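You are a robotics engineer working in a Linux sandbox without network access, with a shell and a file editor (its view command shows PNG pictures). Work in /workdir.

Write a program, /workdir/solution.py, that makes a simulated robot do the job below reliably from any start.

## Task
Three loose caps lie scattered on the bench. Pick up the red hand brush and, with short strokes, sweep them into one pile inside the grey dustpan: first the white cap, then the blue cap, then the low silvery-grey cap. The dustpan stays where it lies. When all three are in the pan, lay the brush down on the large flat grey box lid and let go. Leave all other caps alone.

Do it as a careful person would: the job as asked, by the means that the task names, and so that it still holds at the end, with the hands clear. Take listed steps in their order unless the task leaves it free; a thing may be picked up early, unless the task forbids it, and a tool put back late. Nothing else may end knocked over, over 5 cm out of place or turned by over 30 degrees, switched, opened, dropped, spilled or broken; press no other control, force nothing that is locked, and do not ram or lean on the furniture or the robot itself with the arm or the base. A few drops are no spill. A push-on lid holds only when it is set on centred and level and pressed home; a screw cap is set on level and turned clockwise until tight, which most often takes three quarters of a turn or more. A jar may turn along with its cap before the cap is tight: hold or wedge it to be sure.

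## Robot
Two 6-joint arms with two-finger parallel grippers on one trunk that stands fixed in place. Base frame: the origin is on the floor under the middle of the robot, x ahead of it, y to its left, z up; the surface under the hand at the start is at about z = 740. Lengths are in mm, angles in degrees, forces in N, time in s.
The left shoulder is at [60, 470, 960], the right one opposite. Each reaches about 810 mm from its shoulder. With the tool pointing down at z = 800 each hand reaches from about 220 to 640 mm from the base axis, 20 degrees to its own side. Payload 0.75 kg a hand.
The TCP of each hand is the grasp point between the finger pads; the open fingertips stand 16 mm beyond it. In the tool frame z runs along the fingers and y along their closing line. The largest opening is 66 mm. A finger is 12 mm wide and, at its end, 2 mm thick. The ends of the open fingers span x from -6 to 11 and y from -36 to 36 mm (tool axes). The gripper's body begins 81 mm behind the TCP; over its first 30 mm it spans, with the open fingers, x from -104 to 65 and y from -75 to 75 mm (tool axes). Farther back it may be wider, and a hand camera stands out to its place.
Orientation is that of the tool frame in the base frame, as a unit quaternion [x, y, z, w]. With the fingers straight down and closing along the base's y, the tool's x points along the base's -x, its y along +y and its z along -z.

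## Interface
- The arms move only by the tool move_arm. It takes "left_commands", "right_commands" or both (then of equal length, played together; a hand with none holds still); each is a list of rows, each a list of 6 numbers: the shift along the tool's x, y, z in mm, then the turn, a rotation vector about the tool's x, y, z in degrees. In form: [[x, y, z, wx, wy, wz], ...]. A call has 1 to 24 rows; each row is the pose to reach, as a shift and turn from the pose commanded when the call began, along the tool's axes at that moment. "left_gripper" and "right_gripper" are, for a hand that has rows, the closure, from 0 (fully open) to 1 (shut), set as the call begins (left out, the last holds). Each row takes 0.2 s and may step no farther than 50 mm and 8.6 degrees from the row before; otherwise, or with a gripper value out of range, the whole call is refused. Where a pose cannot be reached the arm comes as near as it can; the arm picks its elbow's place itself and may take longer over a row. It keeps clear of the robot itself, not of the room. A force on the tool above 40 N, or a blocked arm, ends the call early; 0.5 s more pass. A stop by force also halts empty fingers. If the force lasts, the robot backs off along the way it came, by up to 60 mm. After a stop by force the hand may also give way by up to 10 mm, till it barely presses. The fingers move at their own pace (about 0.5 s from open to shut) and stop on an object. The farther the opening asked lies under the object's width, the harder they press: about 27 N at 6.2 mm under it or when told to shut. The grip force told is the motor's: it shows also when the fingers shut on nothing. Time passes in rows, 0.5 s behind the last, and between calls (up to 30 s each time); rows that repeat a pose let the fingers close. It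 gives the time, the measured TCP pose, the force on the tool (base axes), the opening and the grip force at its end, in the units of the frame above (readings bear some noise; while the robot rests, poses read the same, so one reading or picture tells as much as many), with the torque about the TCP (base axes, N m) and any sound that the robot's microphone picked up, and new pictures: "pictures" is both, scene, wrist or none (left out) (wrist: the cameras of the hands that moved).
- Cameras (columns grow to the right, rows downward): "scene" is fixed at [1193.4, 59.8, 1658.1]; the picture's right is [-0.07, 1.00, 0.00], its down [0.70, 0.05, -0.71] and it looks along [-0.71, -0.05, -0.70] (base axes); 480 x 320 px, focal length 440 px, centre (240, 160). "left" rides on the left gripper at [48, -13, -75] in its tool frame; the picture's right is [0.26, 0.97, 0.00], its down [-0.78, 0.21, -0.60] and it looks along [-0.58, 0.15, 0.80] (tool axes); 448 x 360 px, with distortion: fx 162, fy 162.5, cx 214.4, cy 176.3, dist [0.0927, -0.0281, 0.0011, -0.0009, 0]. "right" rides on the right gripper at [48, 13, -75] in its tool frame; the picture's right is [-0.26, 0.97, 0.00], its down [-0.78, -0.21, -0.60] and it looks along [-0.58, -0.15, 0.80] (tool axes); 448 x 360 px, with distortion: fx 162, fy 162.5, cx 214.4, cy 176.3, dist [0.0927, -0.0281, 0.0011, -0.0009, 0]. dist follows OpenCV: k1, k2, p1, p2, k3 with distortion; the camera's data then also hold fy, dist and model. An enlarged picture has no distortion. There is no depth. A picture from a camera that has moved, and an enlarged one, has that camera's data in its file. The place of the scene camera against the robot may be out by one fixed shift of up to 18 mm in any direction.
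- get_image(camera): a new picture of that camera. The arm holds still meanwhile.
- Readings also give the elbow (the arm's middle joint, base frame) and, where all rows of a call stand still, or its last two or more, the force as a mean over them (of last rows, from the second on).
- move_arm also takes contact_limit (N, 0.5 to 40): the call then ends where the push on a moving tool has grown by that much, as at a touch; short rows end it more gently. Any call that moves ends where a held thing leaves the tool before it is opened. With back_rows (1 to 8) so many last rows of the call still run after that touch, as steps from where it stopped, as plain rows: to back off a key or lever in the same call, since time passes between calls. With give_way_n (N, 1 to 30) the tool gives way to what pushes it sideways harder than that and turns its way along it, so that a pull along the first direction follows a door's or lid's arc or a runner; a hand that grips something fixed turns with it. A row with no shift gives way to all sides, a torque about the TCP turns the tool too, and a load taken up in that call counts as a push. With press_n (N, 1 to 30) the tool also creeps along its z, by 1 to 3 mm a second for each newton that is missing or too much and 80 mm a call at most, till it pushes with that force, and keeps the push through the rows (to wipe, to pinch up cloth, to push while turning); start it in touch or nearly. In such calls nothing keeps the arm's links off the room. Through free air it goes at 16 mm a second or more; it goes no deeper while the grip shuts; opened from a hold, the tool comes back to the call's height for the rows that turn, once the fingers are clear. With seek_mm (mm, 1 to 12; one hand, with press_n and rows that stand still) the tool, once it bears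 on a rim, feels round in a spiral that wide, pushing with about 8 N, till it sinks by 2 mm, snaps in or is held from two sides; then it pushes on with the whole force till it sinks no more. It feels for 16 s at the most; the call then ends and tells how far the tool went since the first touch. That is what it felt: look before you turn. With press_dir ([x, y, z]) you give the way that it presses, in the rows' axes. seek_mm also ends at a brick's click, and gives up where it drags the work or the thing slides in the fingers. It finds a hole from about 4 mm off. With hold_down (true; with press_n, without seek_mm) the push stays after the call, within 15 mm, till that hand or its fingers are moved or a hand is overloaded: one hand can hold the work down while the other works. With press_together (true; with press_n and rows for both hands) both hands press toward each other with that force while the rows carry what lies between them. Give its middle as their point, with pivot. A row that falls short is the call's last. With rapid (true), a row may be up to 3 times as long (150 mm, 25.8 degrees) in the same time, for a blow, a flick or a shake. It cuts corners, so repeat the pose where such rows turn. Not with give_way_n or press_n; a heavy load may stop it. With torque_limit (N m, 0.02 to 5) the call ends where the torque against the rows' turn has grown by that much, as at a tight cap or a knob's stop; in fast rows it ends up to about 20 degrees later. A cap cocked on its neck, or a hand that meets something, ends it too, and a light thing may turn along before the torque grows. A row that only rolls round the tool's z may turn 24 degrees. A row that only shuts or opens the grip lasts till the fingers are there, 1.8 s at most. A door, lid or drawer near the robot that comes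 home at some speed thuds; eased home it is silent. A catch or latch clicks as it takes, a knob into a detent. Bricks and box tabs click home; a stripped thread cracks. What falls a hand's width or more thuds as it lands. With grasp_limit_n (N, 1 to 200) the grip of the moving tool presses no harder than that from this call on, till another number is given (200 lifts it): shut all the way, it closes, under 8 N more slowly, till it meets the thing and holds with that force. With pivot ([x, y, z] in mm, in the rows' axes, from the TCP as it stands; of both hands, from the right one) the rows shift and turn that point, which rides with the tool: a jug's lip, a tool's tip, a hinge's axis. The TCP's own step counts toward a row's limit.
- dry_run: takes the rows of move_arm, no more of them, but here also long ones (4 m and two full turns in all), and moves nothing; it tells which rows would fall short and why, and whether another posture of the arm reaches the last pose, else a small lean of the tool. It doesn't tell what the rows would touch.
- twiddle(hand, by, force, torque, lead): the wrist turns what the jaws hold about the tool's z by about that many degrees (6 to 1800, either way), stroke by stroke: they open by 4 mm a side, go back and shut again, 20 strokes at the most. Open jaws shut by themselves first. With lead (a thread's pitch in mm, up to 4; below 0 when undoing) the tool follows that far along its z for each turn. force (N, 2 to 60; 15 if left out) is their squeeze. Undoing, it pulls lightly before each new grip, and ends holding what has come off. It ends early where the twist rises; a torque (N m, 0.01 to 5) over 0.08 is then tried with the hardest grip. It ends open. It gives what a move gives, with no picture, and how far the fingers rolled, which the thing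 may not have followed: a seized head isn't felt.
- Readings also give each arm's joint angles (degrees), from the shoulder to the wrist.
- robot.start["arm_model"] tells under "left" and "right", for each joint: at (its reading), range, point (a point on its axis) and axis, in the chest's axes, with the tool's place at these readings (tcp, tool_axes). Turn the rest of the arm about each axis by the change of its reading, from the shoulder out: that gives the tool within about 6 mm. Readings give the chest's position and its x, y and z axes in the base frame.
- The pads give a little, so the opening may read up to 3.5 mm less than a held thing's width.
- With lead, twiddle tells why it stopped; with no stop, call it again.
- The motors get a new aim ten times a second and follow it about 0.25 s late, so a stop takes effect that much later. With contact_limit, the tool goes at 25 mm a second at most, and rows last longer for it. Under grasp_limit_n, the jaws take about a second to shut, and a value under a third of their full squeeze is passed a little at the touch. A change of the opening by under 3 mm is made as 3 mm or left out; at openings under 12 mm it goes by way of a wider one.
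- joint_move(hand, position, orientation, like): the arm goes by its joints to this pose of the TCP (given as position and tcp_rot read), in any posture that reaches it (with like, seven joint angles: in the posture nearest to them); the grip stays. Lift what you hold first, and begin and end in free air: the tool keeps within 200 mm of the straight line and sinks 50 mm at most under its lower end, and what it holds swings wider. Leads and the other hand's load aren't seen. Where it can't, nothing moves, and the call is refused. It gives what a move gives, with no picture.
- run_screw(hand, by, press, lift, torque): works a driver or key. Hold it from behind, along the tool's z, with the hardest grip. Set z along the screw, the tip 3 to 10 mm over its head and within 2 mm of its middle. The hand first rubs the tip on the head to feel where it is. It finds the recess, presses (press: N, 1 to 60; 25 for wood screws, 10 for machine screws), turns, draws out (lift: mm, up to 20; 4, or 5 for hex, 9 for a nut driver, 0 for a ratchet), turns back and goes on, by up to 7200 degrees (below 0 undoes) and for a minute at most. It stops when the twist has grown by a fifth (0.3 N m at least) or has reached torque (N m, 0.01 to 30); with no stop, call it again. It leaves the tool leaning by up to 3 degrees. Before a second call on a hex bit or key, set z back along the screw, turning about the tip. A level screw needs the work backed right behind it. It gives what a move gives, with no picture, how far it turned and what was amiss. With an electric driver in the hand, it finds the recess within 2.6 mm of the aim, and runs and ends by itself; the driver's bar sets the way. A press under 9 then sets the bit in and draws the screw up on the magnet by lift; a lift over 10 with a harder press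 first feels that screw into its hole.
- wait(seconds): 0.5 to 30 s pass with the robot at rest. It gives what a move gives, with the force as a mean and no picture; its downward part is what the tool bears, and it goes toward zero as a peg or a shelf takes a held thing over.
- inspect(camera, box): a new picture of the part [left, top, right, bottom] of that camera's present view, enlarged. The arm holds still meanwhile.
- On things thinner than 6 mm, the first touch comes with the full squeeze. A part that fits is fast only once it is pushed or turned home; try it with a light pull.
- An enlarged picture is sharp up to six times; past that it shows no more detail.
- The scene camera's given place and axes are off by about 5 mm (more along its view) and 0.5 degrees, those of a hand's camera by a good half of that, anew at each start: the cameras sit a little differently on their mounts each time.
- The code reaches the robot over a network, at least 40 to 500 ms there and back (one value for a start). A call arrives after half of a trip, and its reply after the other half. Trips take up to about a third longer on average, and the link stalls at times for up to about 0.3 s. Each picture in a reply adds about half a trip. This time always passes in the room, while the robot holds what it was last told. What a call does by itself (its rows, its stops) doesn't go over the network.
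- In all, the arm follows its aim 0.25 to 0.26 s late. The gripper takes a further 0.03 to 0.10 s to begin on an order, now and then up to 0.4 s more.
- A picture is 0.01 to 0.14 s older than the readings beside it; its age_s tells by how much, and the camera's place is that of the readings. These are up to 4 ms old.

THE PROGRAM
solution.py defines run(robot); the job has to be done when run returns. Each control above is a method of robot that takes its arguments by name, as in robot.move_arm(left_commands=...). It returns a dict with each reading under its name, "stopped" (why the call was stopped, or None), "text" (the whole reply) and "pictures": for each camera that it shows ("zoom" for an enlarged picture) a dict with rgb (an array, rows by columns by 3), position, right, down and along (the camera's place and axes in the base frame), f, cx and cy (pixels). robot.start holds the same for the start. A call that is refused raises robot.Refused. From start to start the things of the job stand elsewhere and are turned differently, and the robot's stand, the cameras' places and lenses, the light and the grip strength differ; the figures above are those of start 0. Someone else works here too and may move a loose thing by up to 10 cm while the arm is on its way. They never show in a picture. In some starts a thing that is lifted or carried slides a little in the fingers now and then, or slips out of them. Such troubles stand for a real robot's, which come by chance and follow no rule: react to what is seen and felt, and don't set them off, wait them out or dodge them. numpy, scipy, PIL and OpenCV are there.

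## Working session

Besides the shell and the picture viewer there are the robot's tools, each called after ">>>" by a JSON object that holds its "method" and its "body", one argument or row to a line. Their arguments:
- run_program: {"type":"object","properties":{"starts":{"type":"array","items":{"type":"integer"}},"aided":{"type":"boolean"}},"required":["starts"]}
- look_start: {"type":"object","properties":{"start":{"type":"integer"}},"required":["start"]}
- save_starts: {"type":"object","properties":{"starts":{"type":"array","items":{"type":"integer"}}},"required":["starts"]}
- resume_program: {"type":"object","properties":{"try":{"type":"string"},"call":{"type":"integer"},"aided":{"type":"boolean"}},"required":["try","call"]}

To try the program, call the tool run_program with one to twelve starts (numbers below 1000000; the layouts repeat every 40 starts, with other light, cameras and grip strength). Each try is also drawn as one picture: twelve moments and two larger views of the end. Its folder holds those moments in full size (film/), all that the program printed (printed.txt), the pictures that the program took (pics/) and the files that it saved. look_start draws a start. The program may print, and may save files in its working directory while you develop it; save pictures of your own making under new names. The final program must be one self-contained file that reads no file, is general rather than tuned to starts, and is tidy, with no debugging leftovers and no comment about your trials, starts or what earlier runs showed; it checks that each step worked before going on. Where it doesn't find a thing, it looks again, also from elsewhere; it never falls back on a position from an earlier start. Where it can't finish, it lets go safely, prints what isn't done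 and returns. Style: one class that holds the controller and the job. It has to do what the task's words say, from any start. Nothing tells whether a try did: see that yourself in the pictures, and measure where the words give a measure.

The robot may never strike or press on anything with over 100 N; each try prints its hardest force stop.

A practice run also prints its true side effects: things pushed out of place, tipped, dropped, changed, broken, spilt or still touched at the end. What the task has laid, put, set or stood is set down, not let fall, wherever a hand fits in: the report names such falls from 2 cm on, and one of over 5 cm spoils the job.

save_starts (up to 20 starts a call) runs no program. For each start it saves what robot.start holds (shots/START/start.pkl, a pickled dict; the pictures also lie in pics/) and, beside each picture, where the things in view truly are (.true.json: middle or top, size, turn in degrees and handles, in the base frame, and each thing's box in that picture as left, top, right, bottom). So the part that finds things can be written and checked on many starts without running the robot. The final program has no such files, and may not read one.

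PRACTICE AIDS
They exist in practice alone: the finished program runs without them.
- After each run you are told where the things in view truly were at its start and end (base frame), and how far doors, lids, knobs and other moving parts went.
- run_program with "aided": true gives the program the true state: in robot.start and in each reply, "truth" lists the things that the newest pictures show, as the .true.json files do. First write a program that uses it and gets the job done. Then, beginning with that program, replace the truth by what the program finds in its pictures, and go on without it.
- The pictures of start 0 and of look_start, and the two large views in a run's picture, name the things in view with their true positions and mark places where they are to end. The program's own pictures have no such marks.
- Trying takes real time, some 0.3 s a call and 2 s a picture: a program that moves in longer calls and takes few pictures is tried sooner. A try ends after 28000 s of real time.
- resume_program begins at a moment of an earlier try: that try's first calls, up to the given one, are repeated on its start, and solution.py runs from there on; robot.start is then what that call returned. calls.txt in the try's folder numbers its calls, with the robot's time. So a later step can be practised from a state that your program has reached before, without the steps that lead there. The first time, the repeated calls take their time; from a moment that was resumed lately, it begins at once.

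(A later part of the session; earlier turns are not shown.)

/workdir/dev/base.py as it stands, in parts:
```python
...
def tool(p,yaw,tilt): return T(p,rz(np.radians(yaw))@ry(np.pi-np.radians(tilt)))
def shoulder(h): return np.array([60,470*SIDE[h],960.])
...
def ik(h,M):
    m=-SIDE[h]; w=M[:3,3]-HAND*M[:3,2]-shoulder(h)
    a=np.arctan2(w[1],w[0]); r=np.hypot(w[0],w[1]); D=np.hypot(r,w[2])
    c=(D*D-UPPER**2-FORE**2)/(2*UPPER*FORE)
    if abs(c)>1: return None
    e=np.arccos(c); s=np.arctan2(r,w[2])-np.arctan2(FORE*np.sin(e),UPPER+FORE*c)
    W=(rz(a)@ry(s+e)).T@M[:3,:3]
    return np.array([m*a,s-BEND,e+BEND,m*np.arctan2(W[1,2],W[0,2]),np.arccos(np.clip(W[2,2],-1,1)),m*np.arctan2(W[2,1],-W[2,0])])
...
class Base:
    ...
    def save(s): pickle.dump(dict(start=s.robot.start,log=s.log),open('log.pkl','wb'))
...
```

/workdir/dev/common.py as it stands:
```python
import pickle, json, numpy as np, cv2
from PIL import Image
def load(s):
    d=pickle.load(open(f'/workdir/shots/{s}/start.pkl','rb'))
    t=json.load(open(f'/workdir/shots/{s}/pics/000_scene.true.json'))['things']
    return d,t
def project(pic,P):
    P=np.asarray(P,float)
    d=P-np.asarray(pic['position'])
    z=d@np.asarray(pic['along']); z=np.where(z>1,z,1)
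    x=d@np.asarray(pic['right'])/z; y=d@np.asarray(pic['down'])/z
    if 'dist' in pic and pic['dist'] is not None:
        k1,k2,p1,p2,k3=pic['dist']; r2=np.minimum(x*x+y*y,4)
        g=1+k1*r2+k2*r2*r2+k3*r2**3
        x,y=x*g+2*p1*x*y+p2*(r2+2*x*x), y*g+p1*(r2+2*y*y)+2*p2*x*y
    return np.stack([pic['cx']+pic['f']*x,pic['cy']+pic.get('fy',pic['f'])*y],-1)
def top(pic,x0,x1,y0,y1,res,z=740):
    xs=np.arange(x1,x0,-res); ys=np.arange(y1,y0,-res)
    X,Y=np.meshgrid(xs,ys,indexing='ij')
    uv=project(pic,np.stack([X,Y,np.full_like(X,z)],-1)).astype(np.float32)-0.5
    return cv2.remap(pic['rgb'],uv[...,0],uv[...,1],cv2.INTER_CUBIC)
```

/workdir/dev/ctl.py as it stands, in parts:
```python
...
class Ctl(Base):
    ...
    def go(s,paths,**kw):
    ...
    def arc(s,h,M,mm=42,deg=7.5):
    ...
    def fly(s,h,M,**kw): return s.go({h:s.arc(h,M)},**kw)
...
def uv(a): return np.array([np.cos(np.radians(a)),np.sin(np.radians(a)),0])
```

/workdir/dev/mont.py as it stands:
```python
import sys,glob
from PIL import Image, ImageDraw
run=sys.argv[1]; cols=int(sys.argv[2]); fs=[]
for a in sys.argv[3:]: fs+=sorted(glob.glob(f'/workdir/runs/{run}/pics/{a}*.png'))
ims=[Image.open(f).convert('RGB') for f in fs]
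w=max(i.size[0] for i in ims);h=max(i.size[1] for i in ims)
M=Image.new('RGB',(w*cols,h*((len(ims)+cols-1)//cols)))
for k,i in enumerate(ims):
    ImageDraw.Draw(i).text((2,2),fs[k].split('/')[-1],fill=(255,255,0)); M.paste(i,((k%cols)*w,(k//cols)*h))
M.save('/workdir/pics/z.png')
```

View /workdir/pics/t0.png

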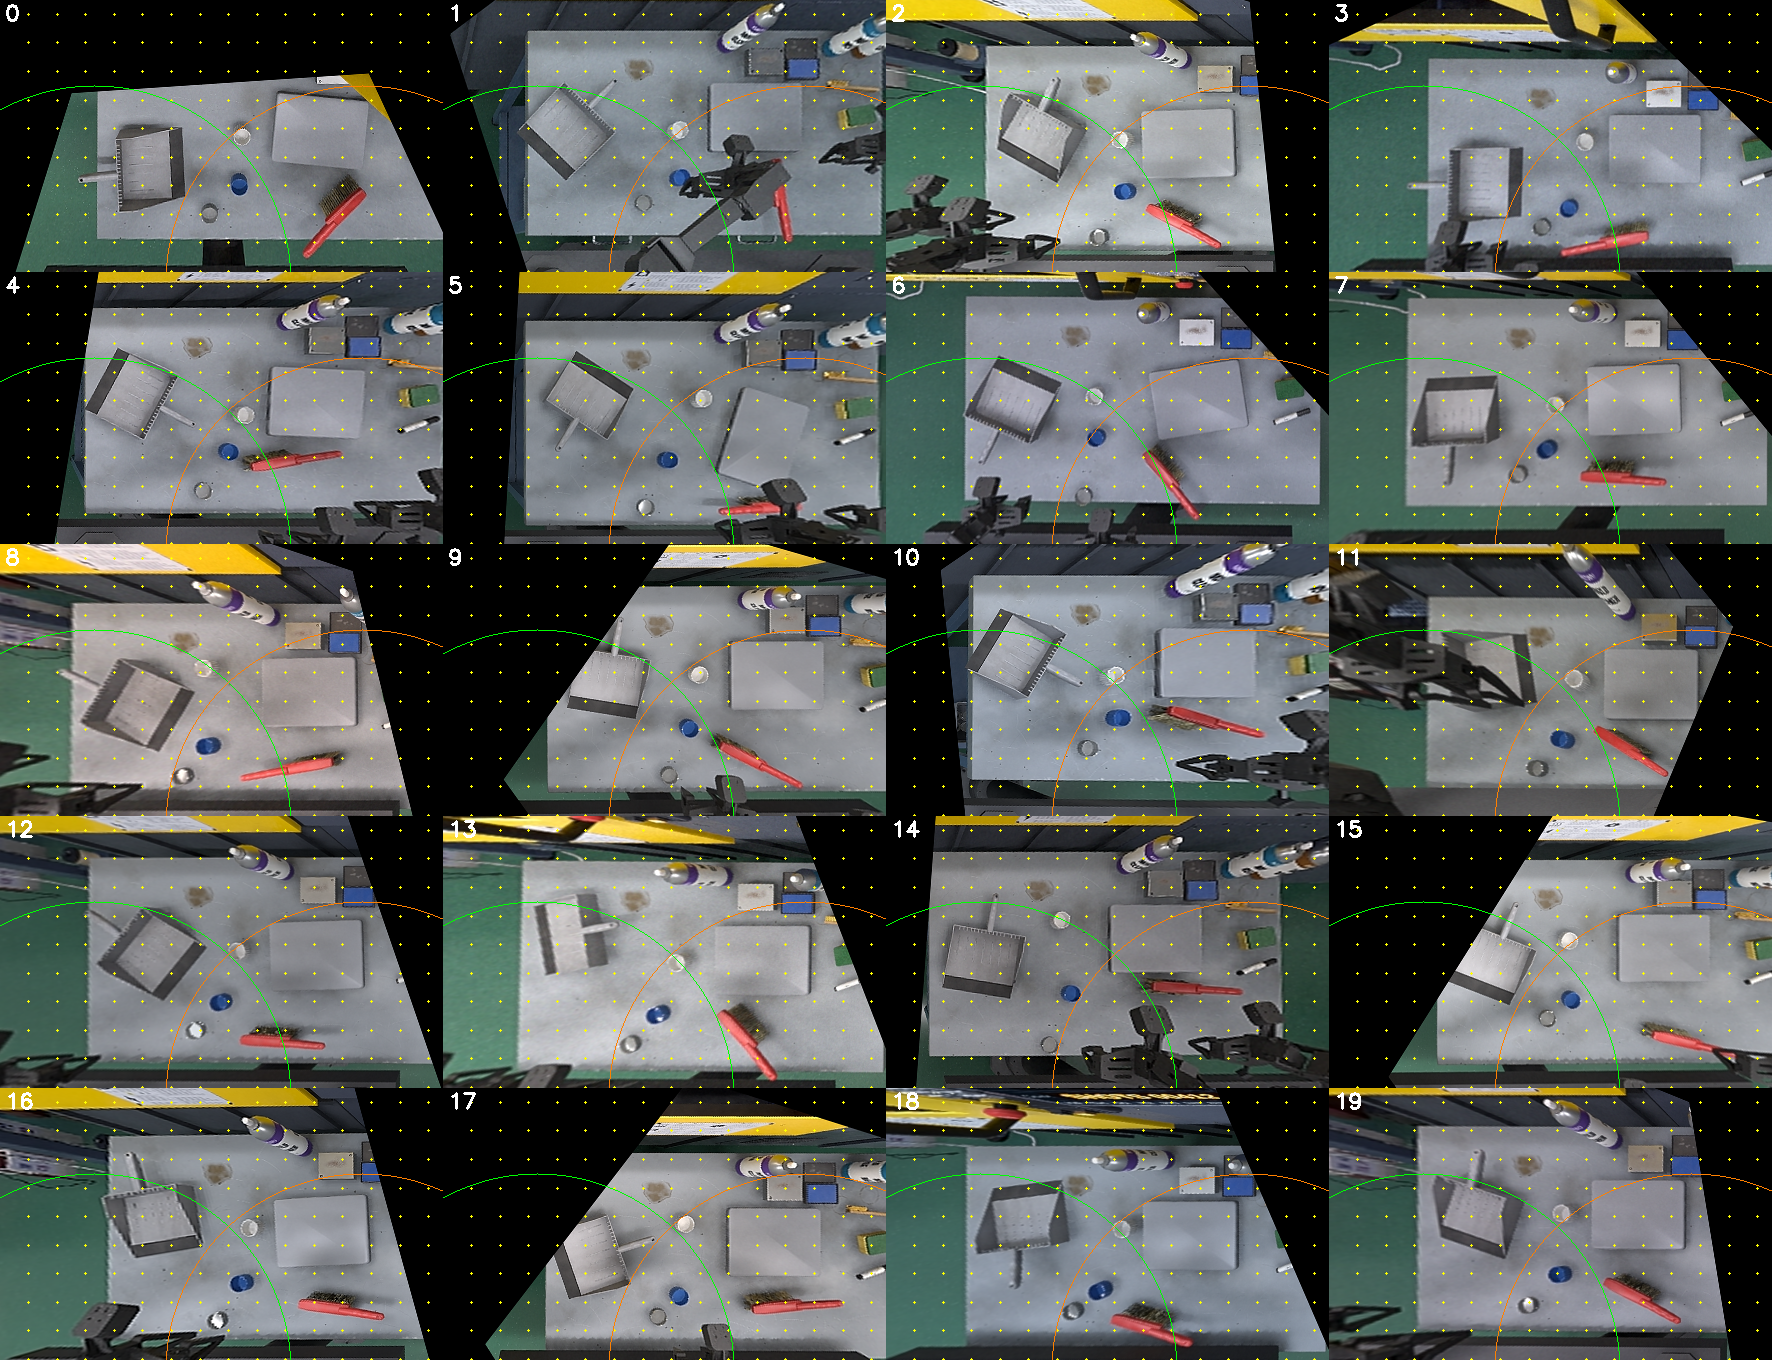

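View /workdir/pics/t1.png

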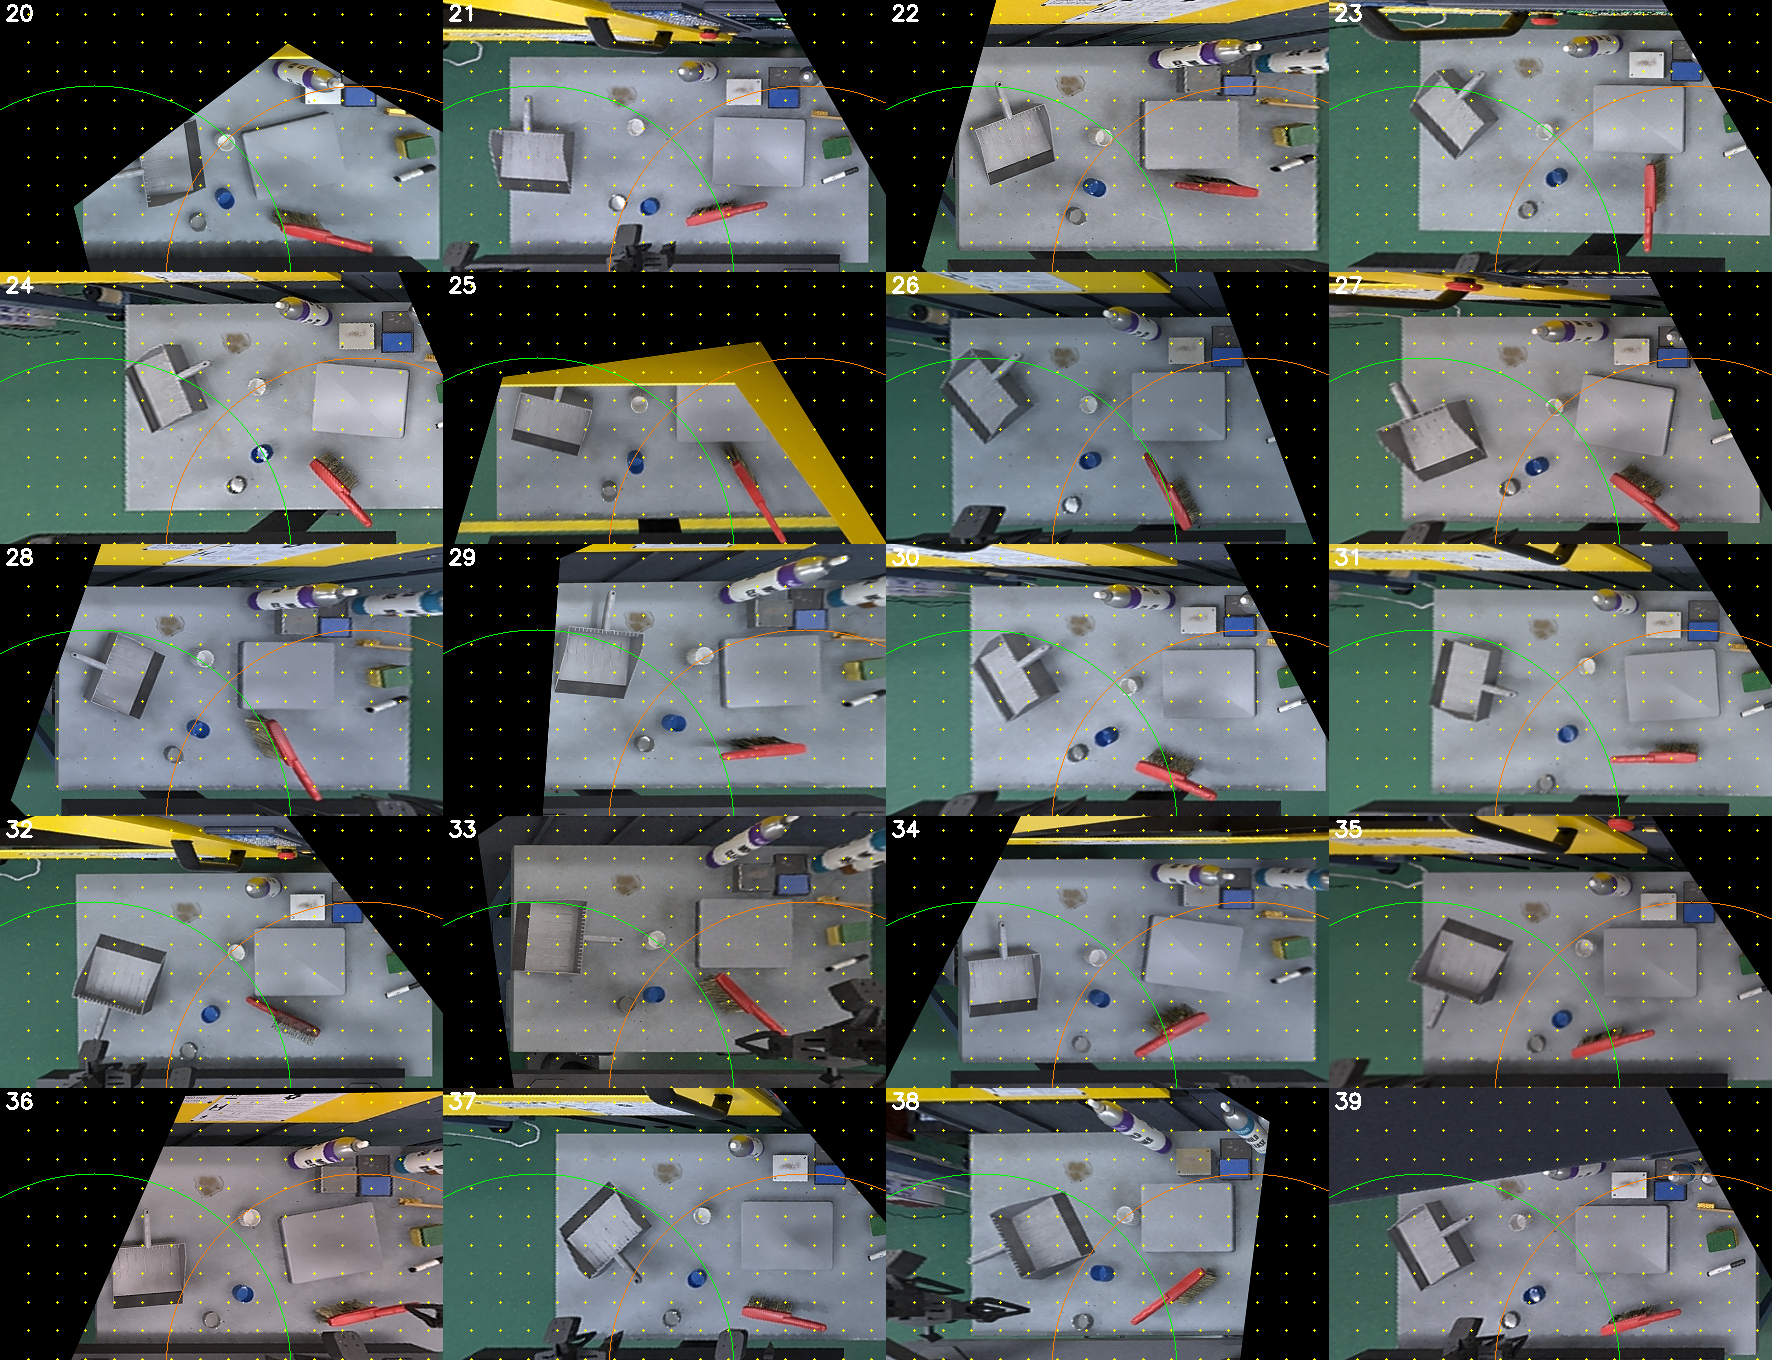

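```bash
cd /workdir/dev; cat camerr.py; python3 - <<'E'
from common import *
for s in range(40):
    d,t=load(s); g=lambda k:[x for x in t if x['name']==k]
    p=d['pictures']['scene']; B=g('hand brush')[0]; P=g('dustpan')[0]; L=g('packing box lid')[0]
    f=lambda v:' '.join('%4d'%x for x in v)
    print('%2d'%s,'cam',f(p['position']),int(p['f']),'br',f(B['centre'][:2]+[B['yaw']]),'pan',f(P['centre'][:2]+[P['yaw']]),'lid',f(L['centre'][:2]+[L['yaw']]),'caps',*[f(c['centre'][:2])+',' for c in g('ribbed cap')+g('short-shot cap')])
E
```

```text
from common import *
from scipy.optimize import least_squares
from scipy.spatial.transform import Rotation as Rot
np.set_printoptions(precision=1,suppress=True,linewidth=200)
for s in range(0,40):
    d,_=load(s); out=[]
    for h in('left','right'):
        t=json.load(open(f'/workdir/shots/{s}/pics/000_{h}.true.json'))['things']; p=d['pictures'][h]
        P=[];U=[]
        for x in t:
            if 'cap' in x['name'] and 'box' in x and min(x['box'][:2])>0 and x['box'][2]<447: P.append(x['centre']);U.append([(x['box'][0]+x['box'][2])/2,(x['box'][1]+x['box'][3])/2])
        if len(P)<2: continue
        def f(w):
            R=Rot.from_rotvec(np.radians(w)).as_matrix(); q=dict(p); 
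            for k in('right','down','along'): q[k]=R@p[k]
            return (project(q,P)-U).ravel()
        r=least_squares(f,np.zeros(3)); out.append((h,len(P),r.x,round(np.abs(r.fun).max(),1)))
    if s<16: print(s,*out)
 0 cam 1193   59 1658 439 br  349 -351  -46 pan  494  318  -87 lid  620 -324   85 caps  607  -54,  436  -46,  331   56,
 1 cam  162  870 1992 411 br  344 -335    6 pan  631  334  136 lid  640 -290  -90 caps  593  -17,  430  -25,  343   98,
 2 cam  489 -1000 1781 424 br  279 -293   63 pan  627  219  151 lid  555 -273  -88 caps  568  -47,  390  -55,  231   39,
 3 cam  778 -511 1740 299 br  240 -185  -80 pan  425  294  -91 lid  540 -340  -90 caps  566 -104,  337  -46,  269   49,
 4 cam  579  646 1710 322 br  379 -182  100 pan  572  293   62 lid  567 -292   87 caps  526  -41,  400   10,  264   94,
 5 cam  463  707 1690 310 br  254 -257  -87 pan  584  315  -33 lid  480 -322  162 caps  623 -106,  411   12,  247   86,
 6 cam  958 -587 2070 377 br  322 -199   41 pan  538  385  -23 lid  597 -276  -81 caps  607   80,  462   77,  256  123,
 7 cam  869 -619 1592 278 br  361 -276   88 pan  506  302    2 lid  603 -290   92 caps  588  -30,  434    5,  346  107,
 8 cam  501 -843 1439 296 br  288 -254  -80 pan  520  330 -120 lid  537 -287  -89 caps  618   60,  354   56,  249  148,
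 9 cam  800  443 1696 393 br  307 -247   63 pan  627  233  171 lid  590 -340  -90 caps  596  -68,  411  -36,  246   30,
10 cam  416  895 1461 337 br  436 -242   73 pan  640  319   59 lid  640 -290  -90 caps  593   33,  450   10,  345  107,
11 cam  133 -853 1437 381 br  297 -315   58 pan  575  255  -81 lid  540 -340  -90 caps  551  -90,  350  -40,  252   51,
12 cam  635 -769 1546 287 br  280 -231   87 pan  599  289 -129 lid  557 -312  -88 caps  572  -49,  397   16,  298  108,
13 cam  795 -1081 1690 406 br  305 -335   44 pan  657  264  101 lid  565 -340  -90 caps  558  -62,  381    7,  278  104,
14 cam  535  703 1683 294 br  468 -232   86 pan  620  456  171 lid  640 -140  -90 caps  704  195,  450  160,  271  232,
15 cam  753  445 1679 349 br  277 -456   77 pan  593  197  159 lid  590 -390  -90 caps  618  -53,  413  -63,  346   17,
16 cam  583 -830 1478 290 br  307 -410   82 pan  655  259 -171 lid  557 -316   93 caps  571  -78,  383  -41,  253   49,
17 cam  750  460 1725 377 br  341 -376   96 pan  507  246  109 lid  540 -340  -90 caps  604  -28,  354  -10,  280   60,
18 cam  807 -1065 1632 430 br  246 -210   75 pan  548  266    7 lid  540 -290  -90 caps  566  -70,  354   15,  281  115,
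19 cam  505 -824 1463 299 br  307 -340   63 pan  634  249  161 lid  590 -290  -90 caps  592  -39,  384  -22,  275   93,
20 cam  982  450 1533 439 br  267 -291   79 pan  484  256  -82 lid  504 -228  103 caps  559   12,  361   12,  276  103,
21 cam  793 -707 2042 350 br  328 -228  104 pan  551  448  176 lid  522 -320   88 caps  610   97,  334   55,  344  168,
22 cam  707  866 1499 352 br  424 -251  -97 pan  616  387 -160 lid  590 -240  -90 caps  584   71,  410   91,  310  151,
23 cam  969 -929 1773 392 br  361 -357    1 pan  688  329  134 lid  640 -290  -90 caps  597   28,  433   -5,  315  100,
24 cam  753 -872 1606 267 br  319 -438   44 pan  678  148  114 lid  610 -477   85 caps  661 -135,  432 -140,  323  -49,
25 cam 1250  211 1466 439 br  320 -291   32 pan  604  387  165 lid  590 -190  -90 caps  614   99,  400  110,  293  202,
26 cam  630 -668 1585 274 br  322 -224 -153 pan  664  377  129 lid  590 -240  -90 caps  600   56,  409   62,  256  132,
27 cam  848 -1011 1672 397 br  292 -346   54 pan  524  424 -159 lid  561 -237   80 caps  592  -13,  385   61,  310  160,
28 cam  753  922 1513 363 br  325 -144   28 pan  608  429 -112 lid  590 -190  -90 caps  650  112,  405  121,  313  202,
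29 cam  559  795 1418 363 br  327 -217  -86 pan  679  266  174 lid  584 -324  -88 caps  639  -80,  413    7,  342  103,
30 cam  804 -814 1442 288 br  266 -277   71 pan  611  285  121 lid  561 -350  -90 caps  556  -84,  380    3,  320  110,
31 cam  756 -713 1676 262 br  340 -355  -90 pan  576  268   78 lid  568 -399  -85 caps  636 -111,  400  -40,  225   39,
32 cam  817 -623 2033 376 br  350 -178 -116 pan  442  395  -16 lid  540 -240  -90 caps  575  -25,  359   72,  229  154,
33 cam  357  844 1611 328 br  390 -203   45 pan  619  378   85 lid  640 -240  -90 caps  615   75,  430   73,  397  164,
34 cam  903 1005 1833 439 br  312 -122  -64 pan  526  422 -174 lid  566 -251   82 caps  560   93,  414   77,  251  136,
35 cam  765 -633 1654 272 br  294 -236  106 pan  494  307  -20 lid  540 -340  -90 caps  593 -123,  350  -40,  264   50,
36 cam  590  611 1624 344 br  287 -445  103 pan  463  285 -175 lid  513 -355  -80 caps  600  -70,  340  -50,  247   55,
37 cam  810 -596 1708 274 br  289 -409   80 pan  526  182   44 lid  548 -408  -90 caps  619 -124,  402 -101,  263  -11,
38 cam  290 -1099 1649 439 br  315 -217  -52 pan  508  309  -64 lid  590 -240  -90 caps  598  -36,  400   60,  233  136,
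39 cam  954 -1161 2047 439 br  283 -339  105 pan  547  378  120 lid  540 -240  -90 caps  604  107,  350   60,  261  147,
```

```bash
cd /workdir; ls runs/025_start3 runs/025_start3/pics | head -40 | tr '\n' ' '; ls runs/*/pics/*left.png | awk -F/ '{print $2}' | uniq -c; python3 dev/mont.py 025_start3 2 '*left'
```

```text
runs/025_start3: calls.txt film film.png log.pkl pics printed.txt solution.py  runs/025_start3/pics: 043_zoom.json 043_zoom.png 044_zoom.json 044_zoom.png 052_left.json 052_left.png 053_zoom.json 053_zoom.png 054_zoom.json 054_zoom.png 055_zoom.json 055_zoom.png 060_zoom.json 060_zoom.png 063_zoom.json 063_zoom.png 064_zoom.json 064_zoom.png 065_zoom.json 065_zoom.png 070_zoom.json 070_zoom.png 072_zoom.json 072_zoom.png 073_zoom.json 073_zoom.png 076_zoom.json 076_zoom.png 079_zoom.json 079_zoom.png       1 002_start1
      1 004_start0
      1 004_start33
      1 005_start0
      1 005_start1
      1 005_start10
      1 005_start25
      1 006_start7
      1 007_start2
      1 007_start3
      1 008_start10
      1 008_start4
     32 009_start34
     34 010_start34
      1 011_start34
     11 012_start34
     28 013_start34
      1 017_start3
      5 018_start3
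      4 022_start3
      1 023_start3
      8 024_start3
      1 025_start3
```

View /workdir/pics/z.png

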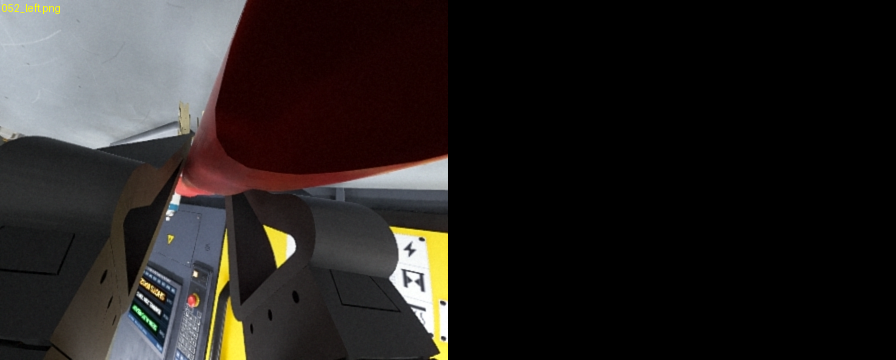

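```bash
cd /workdir; python3 - <<'E'
from PIL import Image
fs=['shots/1/pics/000_left.png','shots/1/pics/000_right.png','shots/8/pics/000_left.png','shots/8/pics/000_right.png','shots/13/pics/000_left.png','shots/33/pics/000_left.png']
M=Image.new('RGB',(448*3,720))
for k,f in enumerate(fs): M.paste(Image.open(f).convert('RGB'),((k%3)*448,(k//3)*360))
M.save('pics/z.png')
import sys; sys.path.insert(0,'dev')
from common import *
d,t=load(1); print({k:(v if k!='rgb' else v.shape) for k,v in d['pictures']['left'].items()}); print(d['left_position'],d['left_tcp_rot']); print(list(d))
for s in range(0,40,4):
    d,t=load(s); print(s,d['left_position'],d['right_position'],np.round(d['left_tcp_rot'],2),d['pictures']['left']['f'],d['pictures']['left']['cx'],d['pictures']['left']['cy'])
E
```

```text
{'position': array([ 279. ,  121.9, 1120.5]), 'right': array([-0.2544,  0.967 ,  0.011 ]), 'down': array([0.7799, 0.1984, 0.5937]), 'along': array([ 0.5719,  0.1596, -0.8046]), 'f': 162.0, 'cx': 214.4, 'cy': 176.3, 'fy': 162.5, 'dist': array([ 0.0927, -0.0281,  0.0011, -0.0009,  0.    ]), 'model': 'radial', 'age_s': 0.052, 'rgb': (360, 448, 3)}
[327.7, 134.6, 1044.3] [0.001, 1.0, 0.005, -0.004]
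['stopped', 'text', 'time_s', 'left_position', 'left_tcp_rot', 'left_wrist_force', 'left_moment', 'left_gripper_width', 'left_gripper_force', 'left_joint angles', 'left_elbow', 'right_position', 'right_tcp_rot', 'right_wrist_force', 'right_moment', 'right_gripper_width', 'right_gripper_force', 'right_joint angles', 'right_elbow', 'chest position', 'chest axes', 'pictures', 'arm_model']
0 [345.1, 79.1, 989.0] [340.1, -243.0, 1095.8] [ 0.  1.  0. -0.] 162.0 214.4 176.3
4 [266.6, 114.2, 1075.6] [319.0, -153.6, 1040.3] [ 0.  1.  0. -0.] 162.0 214.4 176.3
8 [380.4, 173.4, 990.4] [336.6, -110.3, 1025.0] [ 0.  1.  0. -0.] 162.0 214.4 176.3
12 [331.1, 126.7, 989.6] [307.3, -176.8, 1116.8] [ 0.    1.    0.01 -0.  ] 162.0 214.4 176.3
16 [282.8, 64.3, 1070.0] [339.6, -243.9, 1029.8] [ 0.  1.  0. -0.] 162.0 214.4 176.3
20 [329.8, 130.0, 1048.2] [330.4, -125.9, 989.1] [ 0.  1.  0. -0.] 162.0 214.4 176.3
24 [289.3, -5.3, 987.2] [325.3, -262.6, 1061.6] [ 0.    1.    0.01 -0.  ] 162.0 214.4 176.3
28 [385.8, 293.1, 1069.8] [345.5, -77.2, 988.1] [ 0.  1.  0. -0.] 162.0 214.4 176.3
32 [328.4, 132.5, 1041.3] [273.4, -96.9, 1065.2] [ 0.  1.  0. -0.] 162.0 214.4 176.3
36 [281.3, 73.2, 1048.8] [380.0, -302.4, 1014.2] [ 0.  1.  0. -0.] 162.0 214.4 176.3
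```

View /workdir/pics/z.png

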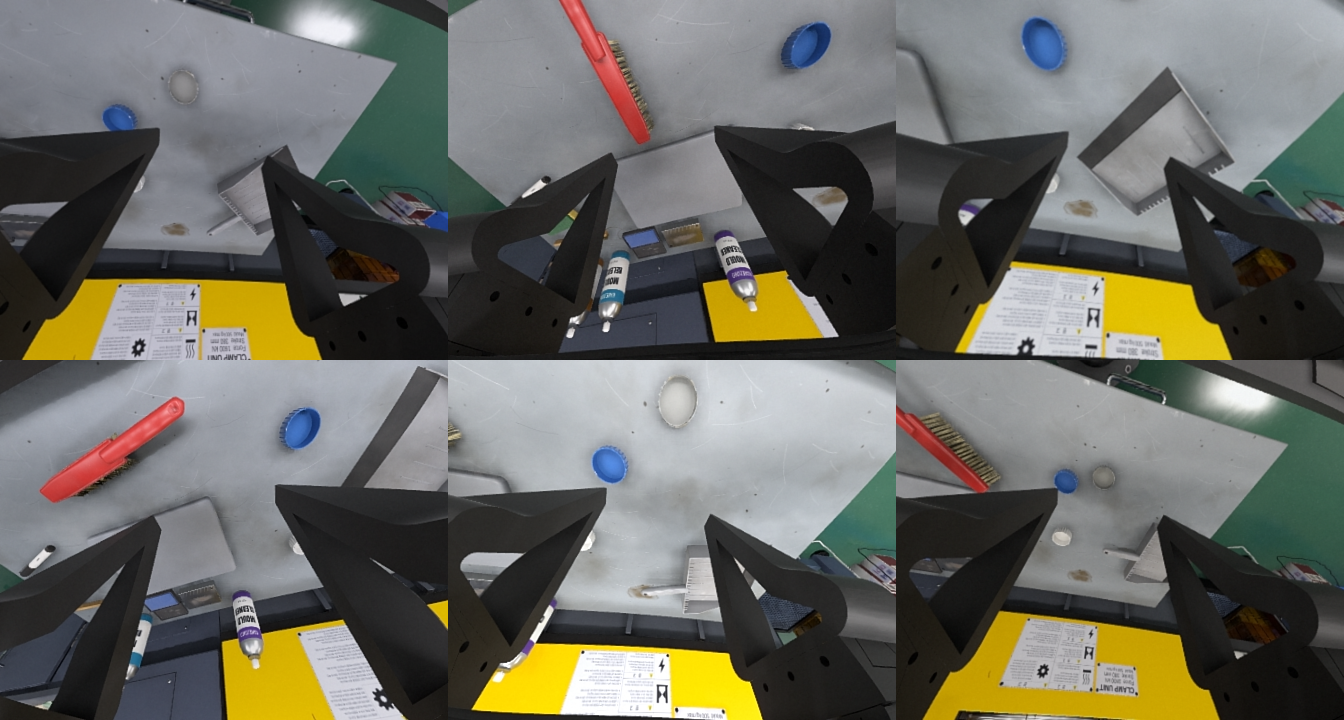

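```bash
cd /workdir; cat > dev/collect.py <<'E'
from ctl import *
def okpose(h,M):
    q=ik(h,M)
    if q is None: return False
    w=M[:3,3]-HAND*M[:3,2]-shoulder(h); q=np.degrees(q)
    return np.linalg.norm(w)<590 and np.hypot(*w[:2])>230 and abs(q[5])<150 and 20<q[4]<120 and abs(q[3])<80 and M[0,3]>300 and (M[:3,3]-100*M[:3,2])[0]>270
def collect(robot):
    b=Ctl(robot); rng=np.random.default_rng(int(abs(robot.start['left_position'][0])*10)); out=[]
    def look(h,M,tag):
        b.fly(h,M,pictures='wrist'); out.append(dict(h=h,tag=tag,r=b.r))
    b.go({'left':b.arc('left',tool([380,330,1120],0,15)),'right':b.arc('right',tool([340,-300,1120],0,-5))},pictures='wrist')
    out.append(dict(h='left',tag='C',r=b.r)); out.append(dict(h='right',tag='A',r=b.r))
    look('right',tool([480,-300,1100],0,20),'B')
    look('right',tool([400,-150,1050],50,10),'C')
    look('right',tool([400,-350,1050],-70,10),'D')
    b.fly('right',tool([340,-520,1100],-20,0))
    look('left',tool([540,330,1080],0,20),'D')
    look('left',tool([480,60,1080],0,20),'B')
    look('left',tool([350,100,1120],0,-5),'A')
    look('left',tool([480,200,1100],70,20),'E')
    n=0
    while n<12:
        yaw=rng.uniform(-170,150); tilt=rng.uniform(10,45); c=np.array([rng.uniform(400,600),rng.uniform(50,350),rng.uniform(930,1020)])
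        M=tool(c-uv(yaw)*(c[2]-700)*np.tan(np.radians(tilt))*0.6,yaw,tilt)
        if okpose('left',M) and all(okpose('left',X) for X in b.arc('left',M)[2:]): look('left',M,'r'); n+=1
    pickle.dump(dict(start=robot.start,out=out),open('views.pkl','wb'))
E
cat > solution.py <<'E'
import sys; sys.path.insert(0,'/workdir/dev')
from collect import *
def run(robot): collect(robot)
E
```

```text
(no output)
```

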